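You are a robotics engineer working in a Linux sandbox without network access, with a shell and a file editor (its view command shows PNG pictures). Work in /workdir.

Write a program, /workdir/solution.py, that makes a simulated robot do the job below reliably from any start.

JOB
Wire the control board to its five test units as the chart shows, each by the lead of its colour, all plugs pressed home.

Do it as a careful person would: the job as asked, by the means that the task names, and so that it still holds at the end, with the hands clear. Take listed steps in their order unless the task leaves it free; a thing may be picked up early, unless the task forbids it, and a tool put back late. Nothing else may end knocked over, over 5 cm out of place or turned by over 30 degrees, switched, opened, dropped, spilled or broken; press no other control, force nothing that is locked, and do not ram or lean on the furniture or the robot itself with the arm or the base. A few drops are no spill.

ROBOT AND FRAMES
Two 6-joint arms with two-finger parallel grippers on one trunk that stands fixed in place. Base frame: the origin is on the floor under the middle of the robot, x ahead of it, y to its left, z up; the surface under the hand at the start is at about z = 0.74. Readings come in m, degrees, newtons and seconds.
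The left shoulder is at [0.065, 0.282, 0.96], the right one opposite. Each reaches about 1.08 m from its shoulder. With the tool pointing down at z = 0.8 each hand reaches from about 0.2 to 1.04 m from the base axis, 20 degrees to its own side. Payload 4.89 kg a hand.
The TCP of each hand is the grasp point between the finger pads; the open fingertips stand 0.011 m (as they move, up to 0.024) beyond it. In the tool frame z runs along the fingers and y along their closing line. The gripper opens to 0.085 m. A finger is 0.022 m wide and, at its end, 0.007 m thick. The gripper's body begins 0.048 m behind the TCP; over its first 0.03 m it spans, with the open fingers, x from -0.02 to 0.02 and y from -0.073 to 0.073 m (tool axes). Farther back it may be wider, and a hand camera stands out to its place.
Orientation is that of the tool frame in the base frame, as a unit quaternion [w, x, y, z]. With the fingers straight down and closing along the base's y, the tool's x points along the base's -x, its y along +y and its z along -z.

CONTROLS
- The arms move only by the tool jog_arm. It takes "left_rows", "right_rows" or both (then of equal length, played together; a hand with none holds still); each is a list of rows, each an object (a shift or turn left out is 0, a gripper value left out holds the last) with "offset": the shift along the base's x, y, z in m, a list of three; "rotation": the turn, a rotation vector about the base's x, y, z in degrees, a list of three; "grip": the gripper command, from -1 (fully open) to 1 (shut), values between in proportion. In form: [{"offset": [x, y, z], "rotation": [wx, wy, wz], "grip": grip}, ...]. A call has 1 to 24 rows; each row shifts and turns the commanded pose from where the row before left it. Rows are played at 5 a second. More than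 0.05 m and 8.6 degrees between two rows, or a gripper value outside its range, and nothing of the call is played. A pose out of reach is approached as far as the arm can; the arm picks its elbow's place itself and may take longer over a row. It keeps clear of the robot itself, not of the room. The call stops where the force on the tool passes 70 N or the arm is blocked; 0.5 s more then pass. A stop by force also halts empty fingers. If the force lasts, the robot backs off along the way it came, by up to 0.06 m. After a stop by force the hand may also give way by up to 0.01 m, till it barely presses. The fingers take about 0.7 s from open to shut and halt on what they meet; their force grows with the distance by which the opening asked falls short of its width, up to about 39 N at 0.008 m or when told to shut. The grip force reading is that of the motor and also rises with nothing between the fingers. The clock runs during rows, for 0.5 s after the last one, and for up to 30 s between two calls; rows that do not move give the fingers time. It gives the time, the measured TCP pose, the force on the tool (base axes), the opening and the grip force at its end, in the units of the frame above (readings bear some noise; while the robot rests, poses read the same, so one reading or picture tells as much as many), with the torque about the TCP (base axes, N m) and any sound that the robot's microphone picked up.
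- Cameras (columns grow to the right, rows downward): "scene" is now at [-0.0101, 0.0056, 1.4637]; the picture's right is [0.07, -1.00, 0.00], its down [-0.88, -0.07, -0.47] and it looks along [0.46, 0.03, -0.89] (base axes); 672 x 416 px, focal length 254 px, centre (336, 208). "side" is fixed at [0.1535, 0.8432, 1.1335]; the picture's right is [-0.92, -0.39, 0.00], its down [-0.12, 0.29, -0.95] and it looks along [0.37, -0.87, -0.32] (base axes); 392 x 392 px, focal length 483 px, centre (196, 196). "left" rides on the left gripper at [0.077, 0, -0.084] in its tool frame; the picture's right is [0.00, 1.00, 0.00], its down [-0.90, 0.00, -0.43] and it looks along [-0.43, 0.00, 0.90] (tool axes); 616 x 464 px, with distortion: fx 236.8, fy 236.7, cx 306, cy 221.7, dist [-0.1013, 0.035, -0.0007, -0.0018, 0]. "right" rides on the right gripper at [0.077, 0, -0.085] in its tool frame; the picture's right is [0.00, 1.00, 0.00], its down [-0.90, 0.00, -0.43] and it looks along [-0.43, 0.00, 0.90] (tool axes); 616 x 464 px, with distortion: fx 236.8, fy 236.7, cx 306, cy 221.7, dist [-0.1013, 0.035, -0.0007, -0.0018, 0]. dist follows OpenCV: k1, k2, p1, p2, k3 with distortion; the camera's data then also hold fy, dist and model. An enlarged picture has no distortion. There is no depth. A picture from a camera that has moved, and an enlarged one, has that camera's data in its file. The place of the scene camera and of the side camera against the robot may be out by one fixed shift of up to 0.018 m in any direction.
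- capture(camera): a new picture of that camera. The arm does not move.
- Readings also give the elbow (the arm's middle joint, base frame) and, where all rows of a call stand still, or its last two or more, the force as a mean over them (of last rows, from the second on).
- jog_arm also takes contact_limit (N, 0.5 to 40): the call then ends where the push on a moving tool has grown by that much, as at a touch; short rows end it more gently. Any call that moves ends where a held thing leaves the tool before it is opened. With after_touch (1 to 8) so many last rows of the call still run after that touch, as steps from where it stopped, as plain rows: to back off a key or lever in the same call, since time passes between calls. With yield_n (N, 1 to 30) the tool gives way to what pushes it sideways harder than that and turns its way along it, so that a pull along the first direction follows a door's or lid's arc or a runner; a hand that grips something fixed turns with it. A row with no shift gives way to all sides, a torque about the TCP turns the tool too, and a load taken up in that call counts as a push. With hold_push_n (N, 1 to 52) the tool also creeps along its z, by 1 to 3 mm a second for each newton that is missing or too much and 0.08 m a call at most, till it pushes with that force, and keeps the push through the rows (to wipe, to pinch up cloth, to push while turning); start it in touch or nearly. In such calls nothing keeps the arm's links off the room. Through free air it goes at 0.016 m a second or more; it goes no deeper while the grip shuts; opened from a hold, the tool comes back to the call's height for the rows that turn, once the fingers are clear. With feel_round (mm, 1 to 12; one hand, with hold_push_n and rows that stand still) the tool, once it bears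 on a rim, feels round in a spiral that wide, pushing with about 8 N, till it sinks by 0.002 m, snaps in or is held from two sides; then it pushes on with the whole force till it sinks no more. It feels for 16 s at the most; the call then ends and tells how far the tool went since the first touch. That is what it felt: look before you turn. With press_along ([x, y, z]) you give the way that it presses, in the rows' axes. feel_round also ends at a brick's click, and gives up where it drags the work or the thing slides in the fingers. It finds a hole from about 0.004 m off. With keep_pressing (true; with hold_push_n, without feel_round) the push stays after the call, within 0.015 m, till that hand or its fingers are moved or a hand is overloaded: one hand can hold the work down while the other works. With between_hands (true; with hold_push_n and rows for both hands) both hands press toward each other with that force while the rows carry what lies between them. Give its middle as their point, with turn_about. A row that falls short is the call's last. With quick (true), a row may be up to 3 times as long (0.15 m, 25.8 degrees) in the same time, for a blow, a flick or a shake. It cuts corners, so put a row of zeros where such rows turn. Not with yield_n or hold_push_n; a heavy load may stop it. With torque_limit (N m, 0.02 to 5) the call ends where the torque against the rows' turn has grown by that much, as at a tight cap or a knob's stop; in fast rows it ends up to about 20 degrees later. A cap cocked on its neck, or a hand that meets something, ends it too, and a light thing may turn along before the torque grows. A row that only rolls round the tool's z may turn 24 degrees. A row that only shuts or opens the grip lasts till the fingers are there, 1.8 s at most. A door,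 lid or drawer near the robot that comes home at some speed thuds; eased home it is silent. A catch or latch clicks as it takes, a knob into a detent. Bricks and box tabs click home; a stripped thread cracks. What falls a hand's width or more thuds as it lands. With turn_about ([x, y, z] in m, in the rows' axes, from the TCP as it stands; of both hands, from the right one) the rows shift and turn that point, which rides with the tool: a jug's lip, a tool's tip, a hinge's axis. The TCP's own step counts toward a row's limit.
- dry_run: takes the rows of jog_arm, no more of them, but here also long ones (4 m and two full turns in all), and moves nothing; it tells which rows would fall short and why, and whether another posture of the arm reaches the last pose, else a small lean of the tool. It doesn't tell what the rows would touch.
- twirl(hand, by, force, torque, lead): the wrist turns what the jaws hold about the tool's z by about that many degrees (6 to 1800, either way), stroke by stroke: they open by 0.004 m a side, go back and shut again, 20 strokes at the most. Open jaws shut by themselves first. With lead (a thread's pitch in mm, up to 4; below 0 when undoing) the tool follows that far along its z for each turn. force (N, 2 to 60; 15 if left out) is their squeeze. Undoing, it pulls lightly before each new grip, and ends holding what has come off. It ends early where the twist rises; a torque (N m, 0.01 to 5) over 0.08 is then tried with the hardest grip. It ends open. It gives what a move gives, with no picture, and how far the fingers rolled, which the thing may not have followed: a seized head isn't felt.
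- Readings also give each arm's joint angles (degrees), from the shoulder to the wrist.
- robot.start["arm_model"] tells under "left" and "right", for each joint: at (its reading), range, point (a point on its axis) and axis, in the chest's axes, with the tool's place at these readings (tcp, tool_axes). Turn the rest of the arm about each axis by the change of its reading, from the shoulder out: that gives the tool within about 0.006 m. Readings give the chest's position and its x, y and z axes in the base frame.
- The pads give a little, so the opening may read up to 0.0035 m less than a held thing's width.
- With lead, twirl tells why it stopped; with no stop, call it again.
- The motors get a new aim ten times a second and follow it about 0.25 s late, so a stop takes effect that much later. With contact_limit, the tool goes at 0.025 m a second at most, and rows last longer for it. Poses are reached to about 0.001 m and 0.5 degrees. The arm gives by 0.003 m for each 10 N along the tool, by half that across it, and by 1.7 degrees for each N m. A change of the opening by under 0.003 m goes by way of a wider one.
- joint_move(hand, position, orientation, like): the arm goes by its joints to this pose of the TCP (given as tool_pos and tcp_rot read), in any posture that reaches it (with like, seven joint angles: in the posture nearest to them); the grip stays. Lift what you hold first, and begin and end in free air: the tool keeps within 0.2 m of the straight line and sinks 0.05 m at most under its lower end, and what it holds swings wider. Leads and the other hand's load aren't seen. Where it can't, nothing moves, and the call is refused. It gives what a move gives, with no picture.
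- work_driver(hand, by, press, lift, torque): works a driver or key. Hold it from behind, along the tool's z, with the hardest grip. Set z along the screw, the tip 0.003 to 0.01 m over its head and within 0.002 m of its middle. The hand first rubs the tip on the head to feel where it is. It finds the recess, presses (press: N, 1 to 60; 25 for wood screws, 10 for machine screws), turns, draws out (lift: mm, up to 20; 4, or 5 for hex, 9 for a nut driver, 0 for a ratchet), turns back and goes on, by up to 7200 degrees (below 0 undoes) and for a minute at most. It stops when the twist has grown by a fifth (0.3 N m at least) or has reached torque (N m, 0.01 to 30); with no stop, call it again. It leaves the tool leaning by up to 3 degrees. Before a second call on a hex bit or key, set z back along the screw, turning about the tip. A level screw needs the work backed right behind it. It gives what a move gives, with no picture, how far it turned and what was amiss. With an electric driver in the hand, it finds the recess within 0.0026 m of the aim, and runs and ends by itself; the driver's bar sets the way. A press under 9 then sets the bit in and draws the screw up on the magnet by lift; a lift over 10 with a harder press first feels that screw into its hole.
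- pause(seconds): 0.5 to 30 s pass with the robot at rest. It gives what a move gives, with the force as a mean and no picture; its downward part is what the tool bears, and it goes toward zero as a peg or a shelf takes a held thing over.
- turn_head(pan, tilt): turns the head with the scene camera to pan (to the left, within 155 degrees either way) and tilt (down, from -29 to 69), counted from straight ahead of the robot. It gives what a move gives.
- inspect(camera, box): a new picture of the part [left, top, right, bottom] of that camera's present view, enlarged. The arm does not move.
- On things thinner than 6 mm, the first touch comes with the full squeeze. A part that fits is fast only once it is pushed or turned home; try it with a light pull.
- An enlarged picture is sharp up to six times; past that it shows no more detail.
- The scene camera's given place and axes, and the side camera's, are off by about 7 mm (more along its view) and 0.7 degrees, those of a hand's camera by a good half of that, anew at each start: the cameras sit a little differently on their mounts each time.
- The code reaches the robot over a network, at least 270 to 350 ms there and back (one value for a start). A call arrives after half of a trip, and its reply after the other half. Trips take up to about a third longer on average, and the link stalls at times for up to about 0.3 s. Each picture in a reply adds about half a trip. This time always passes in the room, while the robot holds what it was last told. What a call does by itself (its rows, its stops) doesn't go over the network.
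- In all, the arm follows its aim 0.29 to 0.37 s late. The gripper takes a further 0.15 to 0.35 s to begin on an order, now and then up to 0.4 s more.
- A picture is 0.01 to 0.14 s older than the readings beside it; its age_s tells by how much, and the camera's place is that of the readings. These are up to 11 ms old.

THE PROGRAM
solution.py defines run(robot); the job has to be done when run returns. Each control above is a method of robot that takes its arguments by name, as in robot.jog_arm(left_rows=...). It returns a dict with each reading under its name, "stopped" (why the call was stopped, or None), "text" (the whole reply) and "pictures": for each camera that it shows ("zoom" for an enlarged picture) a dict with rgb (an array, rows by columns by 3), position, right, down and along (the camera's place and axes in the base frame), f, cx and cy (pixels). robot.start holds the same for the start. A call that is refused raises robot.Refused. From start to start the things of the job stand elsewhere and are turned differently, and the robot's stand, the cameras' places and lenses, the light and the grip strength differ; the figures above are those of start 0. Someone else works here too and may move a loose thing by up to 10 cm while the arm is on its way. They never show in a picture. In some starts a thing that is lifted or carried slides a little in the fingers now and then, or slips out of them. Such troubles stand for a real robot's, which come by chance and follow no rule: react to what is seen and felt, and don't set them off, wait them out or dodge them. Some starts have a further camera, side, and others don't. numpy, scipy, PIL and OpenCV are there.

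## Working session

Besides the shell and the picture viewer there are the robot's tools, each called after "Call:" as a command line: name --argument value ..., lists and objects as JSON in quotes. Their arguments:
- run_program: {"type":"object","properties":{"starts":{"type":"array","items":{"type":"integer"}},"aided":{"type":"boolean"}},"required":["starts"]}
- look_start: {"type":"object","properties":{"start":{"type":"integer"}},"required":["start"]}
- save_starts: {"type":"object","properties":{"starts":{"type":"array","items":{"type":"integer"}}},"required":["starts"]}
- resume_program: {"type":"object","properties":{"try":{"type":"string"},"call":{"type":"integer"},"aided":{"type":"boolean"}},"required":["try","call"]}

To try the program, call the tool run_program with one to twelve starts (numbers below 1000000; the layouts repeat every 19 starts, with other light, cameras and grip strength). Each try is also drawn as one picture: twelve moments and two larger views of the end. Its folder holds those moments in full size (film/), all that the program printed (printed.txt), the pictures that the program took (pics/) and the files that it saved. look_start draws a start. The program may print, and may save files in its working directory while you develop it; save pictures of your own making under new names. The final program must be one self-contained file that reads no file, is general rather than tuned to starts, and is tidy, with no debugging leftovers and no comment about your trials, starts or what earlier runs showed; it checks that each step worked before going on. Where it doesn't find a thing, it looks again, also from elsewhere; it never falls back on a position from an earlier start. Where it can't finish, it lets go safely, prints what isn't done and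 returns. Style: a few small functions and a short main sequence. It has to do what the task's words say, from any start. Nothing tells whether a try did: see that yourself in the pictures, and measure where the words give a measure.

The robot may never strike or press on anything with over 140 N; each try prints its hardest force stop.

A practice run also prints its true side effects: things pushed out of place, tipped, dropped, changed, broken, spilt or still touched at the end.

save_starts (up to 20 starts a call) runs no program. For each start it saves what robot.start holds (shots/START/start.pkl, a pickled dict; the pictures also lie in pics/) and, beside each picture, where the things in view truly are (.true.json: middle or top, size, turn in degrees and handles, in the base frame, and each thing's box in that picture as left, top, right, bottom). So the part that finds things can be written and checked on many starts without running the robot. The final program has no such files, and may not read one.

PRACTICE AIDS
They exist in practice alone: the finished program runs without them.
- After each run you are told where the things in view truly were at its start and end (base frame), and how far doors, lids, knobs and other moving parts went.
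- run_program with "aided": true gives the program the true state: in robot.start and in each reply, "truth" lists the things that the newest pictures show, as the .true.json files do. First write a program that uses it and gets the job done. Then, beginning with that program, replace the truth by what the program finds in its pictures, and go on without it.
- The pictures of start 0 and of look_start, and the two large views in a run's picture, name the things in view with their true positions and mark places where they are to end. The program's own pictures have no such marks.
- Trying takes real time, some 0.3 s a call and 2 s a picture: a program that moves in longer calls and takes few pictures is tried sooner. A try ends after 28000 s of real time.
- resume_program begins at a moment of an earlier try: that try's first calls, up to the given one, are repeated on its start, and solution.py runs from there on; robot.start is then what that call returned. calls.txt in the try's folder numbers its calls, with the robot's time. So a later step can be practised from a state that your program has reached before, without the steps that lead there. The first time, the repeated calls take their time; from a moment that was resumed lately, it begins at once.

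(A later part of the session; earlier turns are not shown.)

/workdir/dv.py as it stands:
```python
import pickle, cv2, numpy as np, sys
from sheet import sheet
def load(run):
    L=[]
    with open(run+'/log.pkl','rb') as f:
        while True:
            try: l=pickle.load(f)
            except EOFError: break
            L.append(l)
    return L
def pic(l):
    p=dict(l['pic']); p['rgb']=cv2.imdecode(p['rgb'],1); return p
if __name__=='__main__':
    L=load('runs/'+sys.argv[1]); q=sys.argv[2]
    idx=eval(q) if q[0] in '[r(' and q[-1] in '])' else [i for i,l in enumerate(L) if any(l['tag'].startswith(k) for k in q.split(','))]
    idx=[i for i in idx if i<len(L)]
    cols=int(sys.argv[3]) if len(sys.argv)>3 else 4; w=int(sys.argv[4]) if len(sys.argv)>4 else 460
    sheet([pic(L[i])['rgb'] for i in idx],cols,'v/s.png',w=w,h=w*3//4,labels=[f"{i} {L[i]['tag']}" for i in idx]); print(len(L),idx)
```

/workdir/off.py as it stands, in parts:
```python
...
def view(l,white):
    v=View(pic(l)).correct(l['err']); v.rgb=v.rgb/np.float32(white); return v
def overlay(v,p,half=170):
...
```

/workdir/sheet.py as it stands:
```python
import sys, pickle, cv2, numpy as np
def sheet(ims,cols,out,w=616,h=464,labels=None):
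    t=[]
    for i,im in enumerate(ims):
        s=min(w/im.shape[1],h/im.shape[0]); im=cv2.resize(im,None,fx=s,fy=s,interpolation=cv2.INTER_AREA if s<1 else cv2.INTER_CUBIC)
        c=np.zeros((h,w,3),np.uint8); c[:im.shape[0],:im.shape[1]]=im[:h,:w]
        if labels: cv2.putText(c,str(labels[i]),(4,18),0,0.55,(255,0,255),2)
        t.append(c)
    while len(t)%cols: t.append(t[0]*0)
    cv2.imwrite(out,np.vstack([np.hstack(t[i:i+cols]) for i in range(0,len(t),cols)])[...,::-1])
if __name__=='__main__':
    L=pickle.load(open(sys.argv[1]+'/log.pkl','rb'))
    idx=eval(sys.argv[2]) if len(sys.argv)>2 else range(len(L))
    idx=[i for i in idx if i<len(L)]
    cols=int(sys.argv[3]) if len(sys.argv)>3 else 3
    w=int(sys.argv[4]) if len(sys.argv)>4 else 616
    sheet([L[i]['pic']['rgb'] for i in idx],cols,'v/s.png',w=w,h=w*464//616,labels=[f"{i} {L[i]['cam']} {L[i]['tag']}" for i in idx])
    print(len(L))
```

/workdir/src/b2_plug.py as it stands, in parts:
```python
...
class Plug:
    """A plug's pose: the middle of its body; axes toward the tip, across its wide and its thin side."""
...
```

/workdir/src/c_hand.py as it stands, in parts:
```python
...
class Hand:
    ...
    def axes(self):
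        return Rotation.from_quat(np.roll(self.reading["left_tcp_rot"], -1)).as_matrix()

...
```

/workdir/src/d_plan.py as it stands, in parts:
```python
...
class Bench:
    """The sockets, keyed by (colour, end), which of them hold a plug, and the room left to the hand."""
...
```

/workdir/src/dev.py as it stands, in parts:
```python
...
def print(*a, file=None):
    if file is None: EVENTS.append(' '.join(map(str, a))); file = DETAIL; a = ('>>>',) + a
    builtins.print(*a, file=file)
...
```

```bash
cd /workdir; grep -n -E "^= (fit_plug|fit_again|plan_grip|fit_held_plug|measure_held)|^pick_up" runs/010_start6/detail.txt | sed -n '/blue/p;/brown/p' | sed -n '1,16p;32,50p' | cut -c1-150; awk '/^  #3(3[5-9]|4[0-9]|5[0-6]) /' runs/010_start6/detail.txt | cut -c1-260
```

```text
505:= fit_plug blue[0.2079 0.0458 0.7466][92.  0.  2.] q1.11 ERR [-0.1 -0.2  0.6] dtilt -0 cpu 3.2
517:= plan_grip (Grip(0,8,44,0.002), (blue, unit))  cpu 1.3
518:pick_up   blue[0.2079 0.0458 0.7466][92.  0.  2.] q1.11 Grip(0,8,44,0.002) 
522:= fit_again blue[0.2077 0.0464 0.7467][92. -1. -4.] q1.23 ERR [-0.3  0.4  0.7] dtilt -1 cpu 1.0
541:= fit_plug blue[0.2558 0.0476 0.7467][93. -0.  3.] q1.13 ERR [-0.2 -0.4  0.7] dtilt -0 cpu 3.0
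544:= plan_grip (Grip(0,0,31,0.0035), (blue, unit))  cpu 1.2
545:pick_up   blue[0.2558 0.0476 0.7467][93. -0.  3.] q1.13 Grip(0,0,31,0.0035) 
549:= fit_again blue[0.2555 0.0481 0.7469][92. -1. -1.] q1.24 ERR [-0.5  0.1  0.9] dtilt -1 cpu 1.1
559:= fit_held_plug blue[ 0.3192 -0.2401  0.8597][-179.   44.    2.] q1.10 ERR [-0.8 -0.1 -0.3] dtilt 1 cpu 1.3
560:= measure_held blue[-0.0067  0.      0.0237][ -0. -59.   0.] q1.10  cpu 1.3
582:= fit_plug blue[ 0.31   -0.1732  0.7472][137.  -1.  90.] q1.04 ERR [-0.  -0.2  0.2] dtilt -1 cpu 2.9
586:pick_up   blue[ 0.31   -0.1732  0.7472][137.  -1.  90.] q1.04 Grip(270,0,52,0.005) 
590:= fit_again blue[ 0.3098 -0.1723  0.7472][137.  -6. -87.] q1.18 ERR [-0.2  0.7  0.2] dtilt -6 cpu 0.9
603:= fit_plug blue[ 0.3101 -0.173   0.7474][137.   0.  89.] q1.03 ERR [ 0.1 -0.   0.4] dtilt -0 cpu 2.6
607:pick_up   blue[ 0.3101 -0.173   0.7474][137.   0.  89.] q1.03 Grip(270,0,52,0.0062) 
611:= fit_again blue[ 0.3097 -0.1723  0.7474][137.  -5. -88.] q1.21 ERR [-0.3  0.7  0.4] dtilt -5 cpu 1.0
716:= fit_again blue[ 0.31   -0.1724  0.7476][137.  -6. -88.] q1.18 ERR [-0.   0.6  0.6] dtilt -6 cpu 1.0
946:= fit_plug brown[ 0.3313 -0.0592  0.7469][95.  1.  1.] q1.26 ERR [ 0.3 -0.2  0.9] dtilt -1 cpu 2.9
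949:= plan_grip (Grip(0,0,37,0.0035), (brown, port))  cpu 1.1
950:pick_up   brown[ 0.3313 -0.0592  0.7469][95.  1.  1.] q1.26 Grip(0,0,37,0.0035) 
954:= fit_again brown[ 0.3312 -0.0585  0.7467][95. -1.  1.] q1.32 ERR [0.2 0.5 0.7] dtilt -1 cpu 0.8
967:= fit_plug brown[ 0.3533 -0.069   0.7464][104.   0.  -1.] q1.17 ERR [ 0.3 -0.   0.4] dtilt -0 cpu 2.6
970:= plan_grip (Grip(0,-8,52,0.002), (brown, port))  cpu 1.2
971:pick_up   brown[ 0.3533 -0.069   0.7464][104.   0.  -1.] q1.17 Grip(0,-8,52,0.002) 
975:= fit_again brown[ 0.3536 -0.0678  0.7464][105.  -6.  -4.] q1.51 ERR [0.6 1.2 0.4] dtilt -6 cpu 0.8
985:= fit_held_plug brown[0.318  0.0847 0.8457][-178.   15.   11.] q1.30 ERR [ 1.   0.7 -6.3] dtilt 14 cpu 1.0
986:= measure_held brown[-0.0079  0.      0.036 ][  0. -30.   0.] q1.30  cpu 1.0
1006:= fit_plug brown[0.2621 0.1145 0.7475][159.   1.   0.] q1.25 ERR [-0.9 -0.5  1.5] dtilt -1 cpu 2.6
1009:= plan_grip (Grip(180,-8,44,0.0035), (brown, port))  cpu 1.0
1010:pick_up   brown[0.2621 0.1145 0.7475][159.   1.   0.] q1.25 Grip(180,-8,44,0.0035) 
1014:= fit_again brown[0.2622 0.1155 0.7475][160.  -2.  -3.] q1.48 ERR [-0.8  0.5  1.5] dtilt -2 cpu 0.8
1024:= fit_held_plug brown[0.3172 0.0844 0.8558][-179.   31.    6.] q1.29 ERR [ 0.2  0.4 -2.2] dtilt 2 cpu 1.1
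1025:= measure_held brown[-0.0056  0.      0.0285][  0. -47.   0.] q1.29  cpu 1.1
1047:= fit_plug brown[ 0.351  -0.1009  0.7484][-120.    4.   -3.] q1.28 ERR [-1.  -0.9  0.4] dtilt 1 cpu 2.7
1050:= plan_grip (Grip(0,8,52,0.0035), (brown, unit))  cpu 1.2
  #335 dry left hand would fall short: row 5 (row 5: the arm would meet the robot's body; short by 0.024 m and 0.0 degrees; no clear posture reaches the last pose from here; it does with the tool turned by [0.0,
  #337 dry left hand would fall short: row 5 (row 5: the arm would meet the robot's body; short by 0.015 m and 0.0 degrees; no clear posture reaches the last pose from here; it does with the tool turned by [0.0,
  #338 dry left hand would fall short: row 5 (row 5: the arm would meet the robot's body; short by 0.028 m and 0.0 degrees; no clear posture reaches the last pose from here; it does with the tool turned by [-3.0
  #339 dry left hand would fall short: row 5 (row 5: the arm would meet the robot's body; short by 0.032 m and 0.0 degrees; no clear posture reaches the last pose from here; it does with the tool turned by [-3.0
  #340 dry left hand would fall short: row 5 (row 5: the arm would meet the robot's body; short by 0.024 m and 0.0 degrees; no clear posture reaches the last pose from here; it does with the tool turned by [-1.0
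  #341 dry left hand would fall short: row 6 (row 6: the arm would meet the robot's body; short by 0.004 m and 0.0 degrees; no clear posture reaches the last pose from here; it does with the tool turned by [2.0,
  #343 dry left hand would fall short: row 5 (row 5: the arm would meet the robot's body; short by 0.031 m and 0.0 degrees; no clear posture reaches the last pose from here; it does with the tool turned by [0.0,
  #344 dry left hand would fall short: row 6 (row 6: the arm would meet the robot's body; short by 0.01 m and 0.0 degrees; no clear posture reaches the last pose from here; it does with the tool turned by [2.0, 
  #346 t=682.9 jog_arm 2 {} [0.2584, 0.131, 0.9591] [  0.2 -10.3  -0.1] F [-0.8, 0.3, -0.1] gap 0.0246 
  #347 t=688.1 jog_arm 20 {} [0.2121, 0.0317, 0.8105] [-98.1 -44.3 -14.5] F [-1.2, 0.6, -0.2] gap 0.0246 
  #348 pic 123 pick_up blue
  #349 t=692.0 jog_arm 3 {'contact_limit': 7} [0.2094, 0.0298, 0.7816] [-92.6 -47.2  -6.4] F [0.3, -1.0, -0.5] gap 0.0246 
  #350 t=693.4 jog_arm 2 {'contact_limit': 7} [0.2093, 0.0298, 0.7816] [-92.6 -47.2  -6.4] F [0.3, 0.6, 0.1] gap 0.0246 
  #351 t=694.9 jog_arm 2 {'contact_limit': 7} [0.2093, 0.0298, 0.7816] [-92.6 -47.2  -6.4] F [-0.2, 0.2, -0.5] gap 0.0246 
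  #352 t=696.1 jog_arm 2 {'contact_limit': 7} [0.2093, 0.0298, 0.7816] [-92.6 -47.2  -6.4] F [0.4, -1.0, 0.8] gap 0.0246  left hand out of reach, approached as far as the arm can: row 1 (row 1: the arm would meet the robot's body; short by 0.013 m and 1.0 degr
  #353 t=697.4 jog_arm 2 {'contact_limit': 7} [0.2093, 0.0298, 0.7816] [-92.6 -47.2  -6.4] F [0.9, -0.4, 0.0] gap 0.0246  left hand out of reach, approached as far as the arm can: row 1 (row 1: the arm would meet the robot's body; short by 0.013 m and 1.0 degr
  #354 t=698.6 jog_arm 2 {'contact_limit': 7} [0.2093, 0.0298, 0.7816] [-92.6 -47.2  -6.4] F [0.3, 0.4, 0.8] gap 0.0246  left hand out of reach, approached as far as the arm can: row 1 (row 1: the arm would meet the robot's body; short by 0.013 m and 1.0 degre
  #355 t=700.9 jog_arm 6 {} [0.2089, 0.0275, 0.959] [-92.2 -47.1  -6. ] F [-0.4, -0.2, 0.7] gap 0.0246 
  #356 t=704.8 jog_arm 14 {} [0.4114, -0.0001, 1.0197] [  0.3 -15.2  -0.1] F [-0.2, 0.7, -0.2] gap 0.0246 
```

```bash
cd /workdir; for s in 3 5; do echo; echo START $s; python3 ev.py 010_start$s 0 800 | grep -v -E '^#[0-9]+ (x )*$' | sed 's/x x /x/g; s/xx*/x/g' | cut -c1-330; done
```

```text
START 3

#77 | p39 white[.385 .262 .746][103 -0 9] q0.8 e0 0,-8,44,.005,unit | ag40 q1.13 | held41 q1.00[-.1 .3 -.2]t2 in:True 
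#105 x| p53 white[.416 .007 .746][122 -0 -84] q0.83 e0 None | ag54 q1.05 LAY_DOWN >>the plug had to be laid elsewhere  
#141 x | p60 white[.329 -.183 .752][-151 2 82] q0.55 e1 x | p64 white[.329 -.183 .753][-151 -0 78] q0.82 e3 270,16,37,.011,port | ag65 q.88 | held66 q.36[-.1 .9 3.1]t-1 in:True 
#179 | p70 blue[.295 .009 .745][124 -4 -2] q0.93 e1 0,0,37,.003,unit | ag71 q1.09 | held72 q1.05[.1 -.3 -3.4]t3 in:True 
#209 | p76 blue[.362 -.031 .751][146 9 50] q0.96 e1 270,8,44,.002,port | ag77 q.33 | held78 q.99[.1 -.1 -1.7]t5 in:True 
#239 | p82 yellow[.296 .312 .746][68 -1 -3] q0.94 e0 0,0,37,.003,unit | ag83 q1.10 | held84 q.97[.9 -.1 -5.3]t2 in:True 
#265 | p88 yellow[.42 .074 .746][101 -0 7] q0.95 e1 None | ag89 q1.27 LAY_DOWN >>the plug had to be laid elsewhere  
#288 | p93 yellow[.305 -.145 .759][168 5 -36] q0.79 e0 180,8,37,.011,port | ag94 q.09 >>the plug has moved 
#301 | p98 yellow[.305 -.145 .758][170 8 -36] q0.82 e0 180,16,44,.011,port | ag99 q.56 | held100 q1.12[-1.6 .2 5.1]t-11 <snap hardest press of base, trunk or arm so far: 73 N#327> in:True 
#333 | p104 brown[.376 -.056 .746][74 0 -2] q1.05 e1 0,0,37,.005,port | ag105 q1.23 | held106 q1.09[-.5 0 .7]t0 <snap hardest press of base, trunk or arm so far: 73 N#354> in:True 
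#360 | p110 brown[.439 .013 .750][-106 14 84] q0.9 e1 None UNPLUG <pop hardest press of base, trunk or arm so far: 73 N#370> LAY_DOWN >>no plug was found that can be take 
#379 | p114 brown[.371 -.146 .746][-84 -2 -3] q1.19 e1 0,0,31,.003,port | ag115 q1.26 >>something is in the fingers' way 
#395 | p119 brown[.315 .108 .750][131 -1 -64] q1.27 e0 270,-32,37,.006,port | ag120 q1.18 | held121 q.94[.4 0 -3.8]t3 LAY_DOWN >>the plug did not go in 
#421 | p125 brown[.380 -.105 .748][-63 -1 89] q0.89 e0 270,8,37,.003,port | ag126 q1.03 >>something is in the fingers' way 
#440 | p130 brown[.293 .151 .749][131 -1 -62] q1.26 e0 270,-24,37,.006,port | ag131 q1.16 | held132 q.94[-.3 -1 -5.9]t3 <snap hardest press of base, trunk or arm so far: 78 N stops so far: 1#461> in:True 
#467 | p136 brown[.388 -.086 .748][-100 -2 -88] q0.98 e1 None | ag137 q1.20 >>the plug has moved 
#479 | p141 brown[.388 -.085 .747][-100 -2 -88] q0.97 e1 None | ag142 q1.03 LAY_DOWN >>the plug had to be laid elsewhere  
#501 | p146 brown[.298 .079 .748][-162 3 -90] q0.9 e1 None | ag147 q.89 LAY_DOWN >>the plug had to be laid elsewhere  
#524 | p151 brown[.315 .099 .748][-165 2 -90] q0.85 e1 None | ag152 q1.32 LAY_DOWN >>the plug had to be laid elsewhere  
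#544 | p156 red[.285 -.146 .746 ][86 -2 4] q1.19 e0 0,0,37,.003,port | ag157 q1.29 | held158 q1.11[-.6 .3 .2]t0 <snap hardest press of base, trunk or arm so far: 78 N stops so far: 1#567> in:True 
#573 | p162 red[.357 -.094 .749][-154 6 -90] q1.14 e1 None | ag163 q1.28 LAY_DOWN >>the plug had to be laid elsewhere  
#595 | p167 red[.332 .003 .748][160 1 -89] q0.92 e1 270,0,44,.002,unit | ag168 q1.24 | held169 q1.07[-.1 .3 -2 ]t3 <snap hardest press of base, trunk or arm so far: 78 N stops so far: 1#617> in:True CHECK_SEATED p170 (-.000000000000000449, .6 p171 (-.0009999999999995595, . p172 (-.000000000000000229, .6 p173 (-.00099999999999955
#646 | p184 blue[.500 -.010 .789][87 20 -3] q0.25 e2 x 
#672 | p198 blue[.500 -.011 .789][89 20 -5] q0.21 e2 x UNPLUG <pop hardest press of base, trunk or arm so far: 78 N stops so far: 1#687> LAY_DOWN <pop hardest press of base, trunk or arm so far: 78 N stops so far: 1#689> <thud hardest press of base, trunk or arm so far: 78 N stops so far: 1#692> >>no plug was found that can be t
#695 x | p206 blue[.273 -.197 .749][103 16 -84] q0.9 e0 270,0,37,.008,port | ag207 q1.12 | held208 q.94[-.6 -1.9 -8.2]t6 LAY_DOWN >>the hand did not get through (None 
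#728 | p212 blue[.336 .007 .752][95 27 -46] q0.66 e2 180,8,44,.005,unit | ag213 q.44 >>the fingers missed the plug 
#745 | p217 blue[.365 -.212 .746][-54 -3 1] q0.95 e0 180,-8,25,.002,unit <STOP#762 stopped in row 12 (left hand): the arm was blocked (forearm on something outside); the com> >>the arm was blocked (forearm on so 
#767 | p221 blue[.352 .009 .749 ][78 -1 -40] q0.8 e0 180,24,44,.002,unit | ag222 q1.04 | held223 q1.14[-.5 -.2 -1 ]t2 LAY_DOWN >>the plug did not go in 
#792 | p227 blue[.429 -.247 .746][65 -4 -2] q0.93 e1

START 5

#55 x | p33 white[.330 .160 .748][108 6 9] q0.78 e3 0,-8,37,.008,unit | ag34 q1.07 | held35 q.94[1.4 -.7 -3.5]t3 in:True 
#121 x | p57 white[.376 .015 .747][117 -0 -88] q0.74 e1 None UNPLUG <pop#145> LAY_DOWN >>no plug was found that can be take 
#153 x| p69 white[.248 -.164 .756][136 27 -20] q0.87 e1 180,8,31,.011,unit | ag70 q.76 | held71 q.72[-2.2 -.9 -2.2]t6 in:True 
#264 x UNPLUG <pop#292> LAY_DOWN >>no plug was found that can be take 
#301 x| p129 white[.262 -.138 .752][-141 -15 -42] q0.35 e1 
#325 x| p137 white[.263 -.138 .749][39 7 -47] q0.76 e2 None | p139 white[.263 -.138 .752][37 15 -47] q0.84 e2 
#400 | p153 white[.263 -.138 .751][37 13 -47] q0.74 e2 x | p157 white[.294 -.153 .750][91 -1 18] q1.04 e1 0,0,37,.003,unit | ag158 q.56 | held159 q.86[1 -.1 -5.1]t4 in:True 
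#438 x| p171 white[.268 -.135 .750][94 15 -78] q0.64 e1 270,-8,25,.008,port | ag172 q.96 | held173 q.23[-.6 .8 3.7]t-2 LAY_DOWN >>the plug is not seen between the p 
#526 x | p207 white[.255 -.193 .748][128 8 89] q0.71 e1 270,0,31,.006,port | ag208 q.99 | held209 q.39[-.7 .3 2.6]t-1 in:True 
#567 | p213 blue[.239 -.000 .747][63 1 3] q1.09 e1 180,0,44,.005,unit | ag214 q1.26 >>something is in the fingers' way 
#590 | p218 blue[.283 -.021 .747][64 1 4] q1.05 e2 0,0,44,.005,unit | ag219 q1.24 <thud#605> >>the fingers missed the plug <STOP#606 stopped in row 1 (left hand): the held thing left the tool; the commanded pose is now the > 
#609 | p223 blue[.240 -.000 .747][64 1 3] q1.06 e1 180,0,44,.005,unit | ag224 q1.24 | held225 q1.14[.4 -.5 -2.1]t1 in:True 
#650 | p229 blue[.332 -.142 .749][135 12 -5] q0.93 e1 0,-8,44,.005,port | ag230 q1.02 | held231 q1.12[1 -.1 -.8]t3 in:True 
#682 | p235 yellow[.290 .319 .746][77 -1 6] q0.91 e1 0,0,37,.003,unit | ag236 q1.04 | held237 q.99[.6 -.4 -3.5]t2 in:False | held238 q.98[1.1 -0 -5.3]t3 in:True 
#724 | p242 yellow[.383 .094 .747][101 1 6] q0.89 e2 None UNPLUG <pop#736> LAY_DOWN <thud#740> >>no plug was found that can be take 
#743 | p246 yellow[.283 -.247 .749][166 1 -31] q0.78 e2 None | p248 yellow[.283 -.247 .766][165 3 -37] q0.98 e17 None | ag249 q1.08 LAY_DOWN >>the plug had to be laid elsewhere  
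#784 | p253 yellow[.26 -.245 .747][137 -4 -21] q1.03 e1 0,16,52,.003,unit
```

```bash
cd /workdir; for s in 0 1 2 3 4 5 6 7; do python3 - $s <<'E'
import re,sys
prev='';last=None;n=0
for l in open(f'runs/010_start{sys.argv[1]}/detail.txt'):
    m=re.search(r'hardest press of base, trunk or arm so far: (\d+)',l)
    if (m and m[1]!=last) or 'was blocked' in l:
        n+=1
        if n<4: print(sys.argv[1],prev[:95].strip(),'=>',re.sub(r'left joints allow.*?\]','',l).strip()[:300])
        last=m[1] if m else last
    if 'jog_arm' in l: prev=l
E
done
```

```text
3 #326 t=624.6 jog_arm 2 {'contact_limit': 7} [0.4848, 0.0522, 0.8115] [ 0.2 60.3 -0.1] F [-0.2 => #327 t=630.3 jog_arm 5 {'hold_push_n': 16, 'feel_round': 6, 'press_along': [0, 0, -1]} [0.4796, 0.0517, 0.7984] [-0.2 66.5 -0.2] F [-0.2, -1.3, -0.1] gap 0.0128 stopped in row 5 (left hand): it sank and bears again, or is held from two sides; the commanded pose is now the measured one the left tool 
3 #390 t=759.9 jog_arm 2 {'contact_limit': 7} [0.37, -0.129, 0.7667] [106.6 -61.2  11.5] F [0.6 => #391 t=762.1 jog_arm 2 {'contact_limit': 7} [0.3702, -0.1286, 0.7765] [106.6 -60.7  11.5] F [0.0, 0.3, 0.0] gap 0.0267 stopped in row 2 (left hand): the arm was blocked (forearm on something outside); the commanded pose is now the measured one the left forearm leant on something, up to 79 N hardest 
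3 #761 t=1428.7 jog_arm 24 {} [0.3699, -0.2203, 0.945] [-168.1  -54.6   14.2] F [-0.2, 0.7, 0.2 => #762 t=1432.8 jog_arm 12 {} [0.3547, -0.1935, 0.8333] [-217.   -67.5   18.2] F [0.3, 0.1, -0.4] gap 0.0248 stopped in row 12 (left hand): the arm was blocked (forearm on something outside); the commanded pose is now the measured one the left forearm leant on something, up to 51 N hardest press of ba
```

View /workdir/runs/010_start3/film.png

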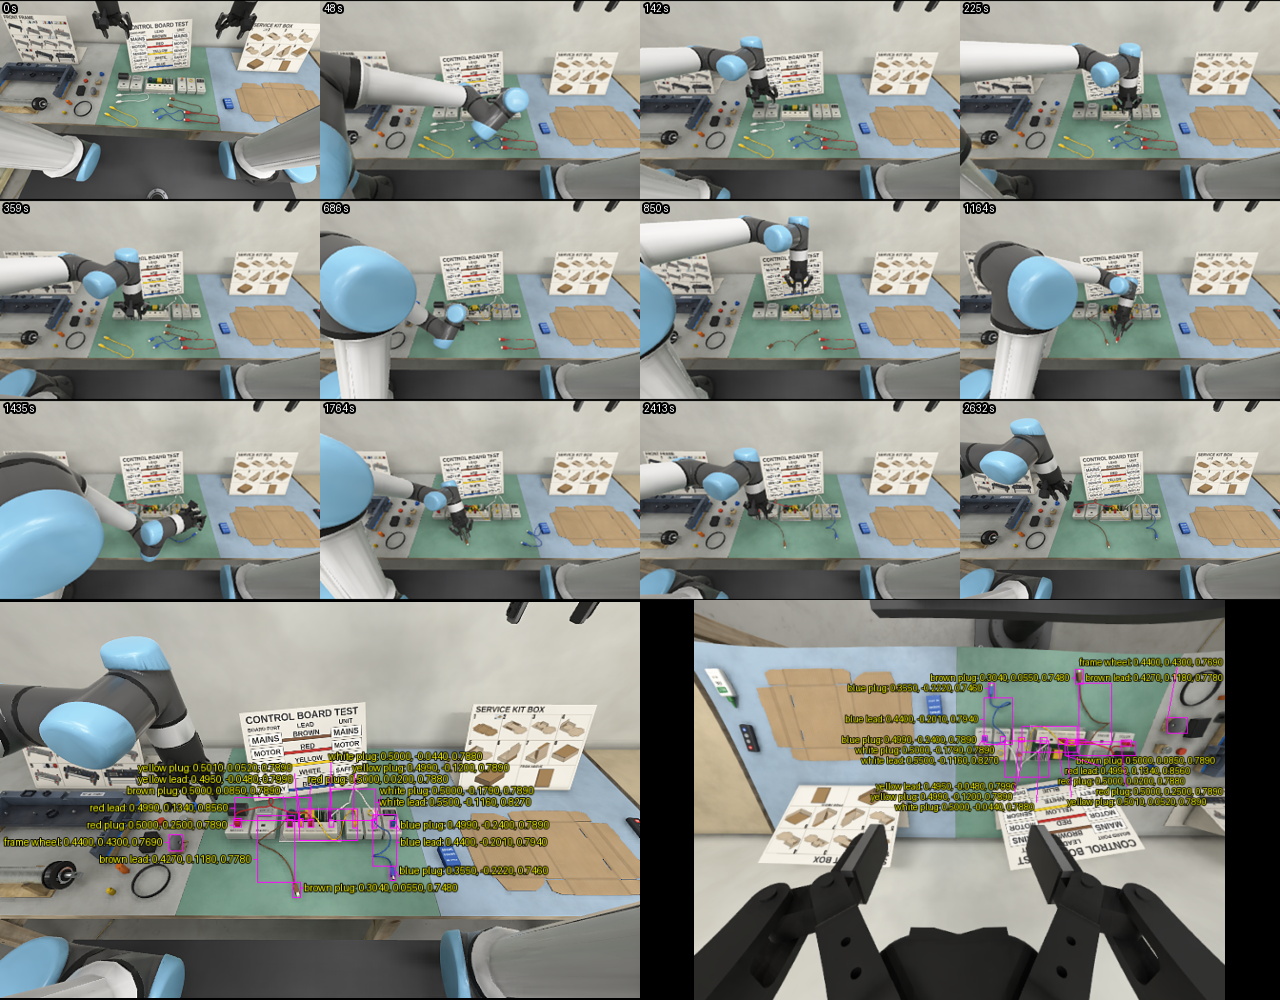

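```bash
cd /workdir; cat > seat.py <<'E'
from off import *
import re
for run in sys.argv[1:]:
    L=load('runs/'+run); wiring,W=pickle.load(open(f'runs/{run}/wiring.pkl','rb')); B=Bench(wiring); state={}; out=[]; bad=[]
    for i,l in enumerate(L):
        for k,s in B.sockets.items():
            for t in l['truth'] or []:
                if t['name']==k[0]+' plug' and np.linalg.norm((t['centre']-s)[:2])<0.004 and t['centre'][2]<0.797 and t['tilt']<15:
                    z=t['centre'][2]; st='ok' if z<0.7895 else f'{z}'
                    if state.get(k,'ok')!=st: out.append(f"{k[0][:2]}-{k[1][0]}:{st}@{l['n']}")
                    state[k]=st
    print(run,' '.join(out)[:500])
E
python3 seat.py 010_start7 010_start0 010_start6; grep -h "^= standing_out" runs/010_start3/detail.txt | head -14 | awk '{printf "%.4f %.2f | ", substr($3,2), $4}'; python3 dv.py 010_start3 "range(170,182)" 6 320
```

```text
010_start7 bl-u:0.791@1024
010_start0 bl-p:0.791@1494 bl-p:0.79@1823 wh-u:0.79@2001 wh-u:ok@2173 bl-p:ok@2325 re-u:0.79@2714 bl-p:0.79@2831 re-u:ok@3157 re-u:0.79@3167 bl-u:0.793@3217
010_start6 
-0.0006 0.66 | -0.0004 0.23 | -0.0008 0.61 | -0.0004 0.24 | 0.0000 0.07 | 0.0020 0.17 | 0.0004 0.03 | -0.0002 0.69 | 0.0002 0.51 | -0.0002 0.30 | 0.0002 0.34 | -0.0002 0.19 | -0.0002 0.65 | -0.0004 0.22 | 395 [170, 171, 172, 173, 174, 175, 176, 177, 178, 179, 180, 181]
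```

View /workdir/v/s.png

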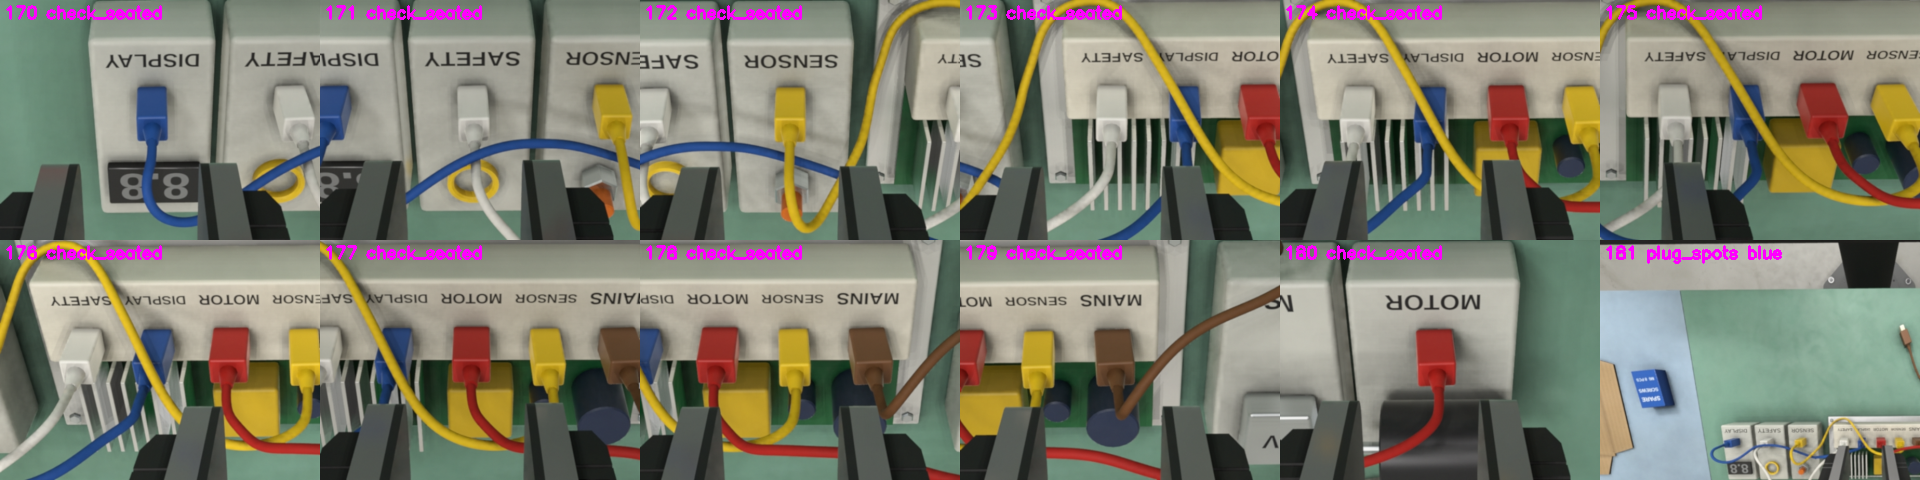

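```bash
cd /workdir; python3 ev.py 010_start7 900 1030 | grep -v -E '^#[0-9]+ (x )*$' | cut -c1-250 | tail -5; grep -E "^  #(1009|101[0-9]|102[0-4]) " runs/010_start7/detail.txt | sed 's/left joints allow.*//' | cut -c1-170 | tail -12; grep -h "dry" runs/010_start3/detail.txt | sed -n '1,200p' | awk '{n=substr($1,2)+0; if (n>495 && n<545) print}' | cut -c1-200 | head -4
```

```text
p236 (-.000000000000000449, .2 p237 (.0, .426757623081912)  p238 (.003000000000000256, .16 p239 (.001000000000000238, .14 p240 (.003999999999999806, .18 p241 (.0, .502559910186129)  p242 (.0009999999999997797, .7 p243 (.0009999999999997797, .5 p244 (
#948 x x x x | p270 white[.446 -.191 .789][88 27 -19] q0.07 e11 
#991 x | p286 white[.440 -.191 .796][180 -4 20] q0.05 e12 x x x UNPLUG <pop#1017> LAY_DOWN <pop#1018> >>no plug was found that can be take 
#1025 x
  #1013 t=1718.4 jog_arm 2 {} [0.481, -0.084, 0.9605] [-0.4 -9.8 -0.1] F [-0.3, -0.8, 0.5] gap 0.0245 
  #1014 t=1722.1 jog_arm 14 {} [0.3867, -0.1807, 0.8243] [ 0.3 36.7 -0.5] F [0.4, -0.1, -0.9] gap 0.0245 
  #1015 t=1725.3 jog_arm 3 {'contact_limit': 7} [0.4364, -0.18, 0.8065] [-0.3 37.1  0.5] F [-0.3, -0.1, 0.5] gap 0.0245 
  #1016 t=1727.0 jog_arm 2 {} [0.4362, -0.1801, 0.8066] [-0.2 37.1  0.3] F [-0.3, -0.6, -0.6] gap 0.0134 
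  #1017 t=1729.9 jog_arm 10 {} [0.3209, -0.1798, 0.8855] [  0.  -14.9   0. ] F [0.3, 0.6, 0.4] gap 0.0127  heard: pop
  #1018 t=1733.4 jog_arm 18 {} [0.2509, -0.2699, 1.1373] [-23.1 -29.8   0. ] F [0.8, -0.2, -0.7] gap 0.0127  left hand out of reach, approached as far as the arm can: row
  #1019 t=1736.3 jog_arm 10 {} [0.2837, -0.1984, 0.8128] [-49.7 -52.9   0.3] F [0.3, 0.0, 0.2] gap 0.0127 
  #1020 t=1739.2 jog_arm 3 {'contact_limit': 5} [0.2892, -0.199, 0.7689] [-50.3 -53.2  -0.5] F [-0.9, -0.9, 0.5] gap 0.0127 
  #1021 t=1741.1 jog_arm 2 {} [0.2892, -0.199, 0.7689] [-50.3 -53.2  -0.5] F [0.0, -0.5, 0.6] gap 0.0393 
  #1022 t=1743.2 jog_arm 6 {} [0.2896, -0.1983, 0.9604] [-50.3 -53.2  -0.5] F [0.6, -0.1, 0.4] gap 0.0393 
  #1023 t=1745.9 jog_arm 9 {} [0.4121, -0.0018, 1.0193] [ -0.1 -14.8  -0. ] F [0.3, -0.5, 0.5] gap 0.0393 
  #1024 pic 293 plug_spots white
```

```bash
cd /workdir; cat >> off.py <<'E'
def results(run):
    R=[]
    with open(f'runs/{run}/res.pkl','rb') as f:
        while True:
            try: R.append(pickle.load(f))
            except EOFError: return R
def mk(d): return Plug(d['colour'],d['centre'],d['axes'],d['quality'])
E
cat > mkheld.py <<'E'
from off import *
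D=[]
for run in sys.argv[2:]:
    L=load('runs/'+run); wiring,W=pickle.load(open(f'runs/{run}/wiring.pkl','rb')); first=False
    for name,n,a in results(run):
        if name=='pick_up': first=True; grip=a[1]
        if name=='fit_held_plug':
            e,P,A,g,p=a; l=L[n-1]; T=[t for t in l['truth'] or [] if t['name']==p['colour']+' plug']
            if T:
                t=min(T,key=lambda t:np.linalg.norm(t['centre']-p['centre']))
                D.append(dict(run=run,i=n-1,l=l,W=W,e=e,P=P,A=A,g=g,p=p,t=t,first=first,grip=grip))
            first=False
pickle.dump(D,open(sys.argv[1],'wb')); print(len(D))
E
python3 mkheld.py held.pkl 010_start{0,1,2,3,4,5,6,7}
cat > t14.py <<'E'
from off import *
D=pickle.load(open('held.pkl','rb'))
def errs(p,d):
    t=d['t']; return np.r_[((p.centre-t['centre'])@mk(d['e']).axes[:,0])*1e3, (p.centre-t['centre'])@np.cross(d['A'][:,1],mk(d['e']).axes[:,0])*1e3, np.degrees(np.arccos(-p.axes[2,0]))-t['tilt']]
F=[d for d in D if d['first']]
for key,f in (('depth',lambda d:d['grip']['depth']),('slant',lambda d:d['grip']['slant']),('col',lambda d:d['e']['colour'])):
    for k in sorted(set(map(f,F))):
        G=[d for d in F if f(d)==k]; E=np.array([errs(mk(d['e']),d) for d in G]); M=np.array([errs(mk(d['p']),d) for d in G])
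        print(key,k,len(G),'EXP med',np.median(E,0),'p80',np.percentile(abs(E),80,0),' FIT med',np.median(M,0),'p80',np.percentile(abs(M),80,0))
E
python3 t14.py
```

```text
223
depth 0.002 45 EXP med [0.5 0.4 1.1] p80 [1.1 1.7 4.1]  FIT med [ 0.8 -1.5  2.2] p80 [1.5 3.8 4.8]
depth 0.0035 45 EXP med [0.4 0.1 0.1] p80 [1.2 1.4 4.2]  FIT med [ 1.1 -1.6  1.7] p80 [1.6 2.8 5.2]
depth 0.005 34 EXP med [ 0.4 -0.   0.8] p80 [1.  1.4 3. ]  FIT med [ 0.7 -1.1  1.8] p80 [1.7 2.6 5.4]
depth 0.0062 19 EXP med [ 0.1  0.7 -0.1] p80 [0.7 0.8 3. ]  FIT med [ 0.7 -0.1  1.9] p80 [2.  3.5 3.1]
depth 0.008 15 EXP med [-0.   1.5 -1.3] p80 [1.9 2.9 6.6]  FIT med [ 1.  -0.9  2.1] p80 [2.4 4.5 6.2]
depth 0.011 14 EXP med [-0.8  0.8 -2.2] p80 [ 1.7  2.5 13.7]  FIT med [ 1.  -0.6  0.1] p80 [1.9 3.7 6.3]
slant 25 3 EXP med [-0.4  2.  -3.4] p80 [1.1 2.8 7.9]  FIT med [-2.3  3.  -0.7] p80 [2.4 3.1 1.4]
slant 31 13 EXP med [0.1 0.7 0.7] p80 [0.8 1.2 2. ]  FIT med [0.8 0.3 0.5] p80 [2.1 2.1 1.7]
slant 37 70 EXP med [0.4 0.3 0.1] p80 [1.1 1.6 2.9]  FIT med [ 1.3 -1.9  1.4] p80 [2.1 4.  3. ]
slant 44 65 EXP med [0.3 0.6 0.1] p80 [1.2 1.8 3.3]  FIT med [ 0.7 -1.1  2. ] p80 [1.2 2.7 4.8]
slant 52 21 EXP med [ 0.5 -0.   4.2] p80 [1.2 1.7 6.1]  FIT med [ 0.9 -2.1  9.7] p80 [ 1.4  4.5 13.6]
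col blue 32 EXP med [0.2 0.3 1.1] p80 [0.9 1.1 3. ]  FIT med [ 0.7 -1.2  2.2] p80 [1.3 2.7 4.1]
col brown 38 EXP med [0.4 0.6 0.2] p80 [1.2 1.6 3.1]  FIT med [ 1.  -2.   2.7] p80 [1.9 4.  9.3]
col red 26 EXP med [0.7 0.6 0.9] p80 [1.7 2.4 8.2]  FIT med [ 1.1 -1.3  2.5] p80 [2.3 4.4 5.5]
col white 40 EXP med [ 0.2  0.6 -0.8] p80 [1.1 2.  3. ]  FIT med [ 1.  -1.5  1.7] p80 [1.9 3.6 3.2]
col yellow 36 EXP med [ 0.3  0.4 -0.4] p80 [1.1 1.9 5.7]  FIT med [ 0.9 -0.8  1.4] p80 [1.6 3.1 7.3]
```

```bash
cd /workdir; cat >> t14.py <<'E'
print()
for j,d in enumerate(D):
    if not d['first']: continue
    E=errs(mk(d['e']),d)
    if abs(E[0])>2.5 or abs(E[1])>3.5 or abs(E[2])>7: print(j,d['run'][-1],d['i'],d['e']['colour'],list(d['grip'].values()),'g',d['g'],'exp',E,'fit',errs(mk(d['p']),d),'q%.2f'%d['p']['quality'])
E
python3 t14.py | sed -n '/^$/,$p'; grep -c "left the tool" runs/010_start*/detail.txt | tr '\n' ' '
```

```text
9 0 326 yellow [0, 0, 52, 0.002] g 0.0132 exp [ 0.  -3.4  7.1] fit [ 0.4 -5.7 10.2] q1.20
16 0 401 red [0, -8, 44, 0.002] g 0.0159 exp [-0.2  0.6  7.1] fit [ 1.5 -4.3  3.9] q1.20
18 0 560 white [180, 8, 44, 0.008] g 0.0133 exp [ -1.9   1.4 -12.8] fit [0.3 0.8 1.1] q1.04
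19 0 638 white [270, -8, 44, 0.011] g 0.013 exp [-11.8  -1.6 -27.1] fit [ -1.6   4.8 -26.7] q0.41
22 0 705 white [0, -8, 37, 0.005] g 0.0132 exp [ -2.9  -3.7 -16.9] fit [ 0.2 -1.2  2.6] q0.91
35 0 871 brown [0, -24, 52, 0.005] g 0.0159 exp [-1.  -0.4  8.9] fit [ 0.1 -2.1 15.5] q1.33
55 1 157 red [270, -16, 44, 0.002] g 0.0165 exp [10.4  1.7 -0.1] fit [-0.   1.8  1.7] q0.99
67 2 308 red [270, 8, 52, 0.0035] g 0.016 exp [15.5 -3.6 20.8] fit [  0.9 -11.    9.6] q0.66
90 2 686 red [0, -16, 25, 0.011] g 0.016 exp [ -1.6   3.4 -10.9] fit [ 0.2  0.5 -0.3] q1.10
106 3 100 yellow [180, 16, 44, 0.011] g 0.0133 exp [ -1.6   2.3 -27.7] fit [ -1.2   5.1 -11.4] q1.12
113 3 223 blue [180, 24, 44, 0.002] g 0.0133 exp [7.2 1.7 3.1] fit [ 0.9 -0.6  2.5] q1.14
127 4 140 red [0, 0, 44, 0.0035] g 0.016 exp [ 0.6 -0.6 10.2] fit [ 2.6 -5.7  4.6] q1.04
129 4 260 red [270, 16, 52, 0.002] g 0.0131 exp [ 1.7 -1.4  8.2] fit [ 2.3 -2.1 14.2] q1.07
153 5 284 yellow [180, 0, 37, 0.005] g 0.0132 exp [ -2.1  -2.5 -14.3] fit [ 0.8 -0.4 10.4] q0.89
154 5 294 yellow [0, -8, 44, 0.002] g 0.0126 exp [ 1.7 -2.8 -9.8] fit [ 1.  -1.1  4.8] q1.12
158 5 319 brown [180, 16, 37, 0.005] g 0.0164 exp [-0.3  5.3 -1.9] fit [-1.   1.6 -0.2] q1.17
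169 5 388 brown [0, 0, 44, 0.008] g 0.0162 exp [-2.   3.6 -3.2] fit [ 0.1  1.3 13.9] q0.99
172 5 430 red [0, 0, 37, 0.008] g 0.013 exp [  3.8   3.9 -10.2] fit [-0.2  0.2 -2.6] q1.03
176 5 474 brown [270, 0, 37, 0.008] g 0.013 exp [-2.8  0.8 -1.3] fit [ 1.  -2.5  6.9] q0.75
177 5 480 brown [270, 0, 37, 0.011] g 0.0133 exp [ -5.5  -0.2 -17.9] fit [-0.9  0.5 -6.3] q0.80
178 5 486 brown [0, 0, 44, 0.0062] g 0.017 exp [ 0.2  0.8 -8.1] fit [-0.6  2.   8.5] q1.24
184 5 614 red [0, 0, 37, 0.008] g 0.0161 exp [  0.6   3.3 -17.2] fit [ 0.6 -0.2  6.3] q1.23
187 6 95 white [0, -8, 44, 0.005] g 0.0133 exp [-7.7  1.7  2.1] fit [0.1 0.9 9.6] q0.64
199 6 335 brown [0, 8, 52, 0.0035] g 0.0159 exp [ 3.4 -1.4 -0.1] fit [ 0.9 -1.7  6.8] q1.55
202 7 79 white [270, -8, 44, 0.002] g 0.0132 exp [ 0.2  6.2 -0.8] fit [0.6 1.9 1.6] q0.61
204 7 96 blue [270, -8, 44, 0.002] g 0.013 exp [ 3.4 -2.9 -0.1] fit [ 1.8 -3.4  2.4] q0.96
217 7 222 blue [0, -16, 44, 0.005] g 0.0132 exp [10.4  2.   0.8] fit [0.5 0.4 4. ] q1.08
220 7 316 white [90, 0, 37, 0.011] g 0.0131 exp [-0.9  3.6 -3. ] fit [ 0.9 -1.5  0.5] q0.90
runs/010_start0/detail.txt:5 runs/010_start1/detail.txt:0 runs/010_start2/detail.txt:0 runs/010_start3/detail.txt:1 runs/010_start4/detail.txt:0 runs/010_start5/detail.txt:6 runs/010_start6/detail.txt:0 runs/010_start7/detail.txt:0 
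```

```bash
cd /workdir; cat > t15.py <<'E'
from off import *
D=pickle.load(open('held.pkl','rb')); ims=[];lab=[]
for j in eval(sys.argv[1]):
    d=D[j]; v=view(d['l'],d['W']); p=mk(d['p']); t=d['t']
    ims.append(overlay(v,p,200)); lab.append(f"{j} s{d['grip']['slant']} dz{(p.centre[2]-t['centre'][2])*1e3:.1f} dt{np.degrees(np.arccos(-p.axes[2,0]))-t['tilt']:.0f}")
sheet(ims,5,'v/s.png',w=390,h=390,labels=lab)
E
python3 t15.py "[9,16,35,127,199,169,184,153,205,206]"
```

```text
(no output)
```

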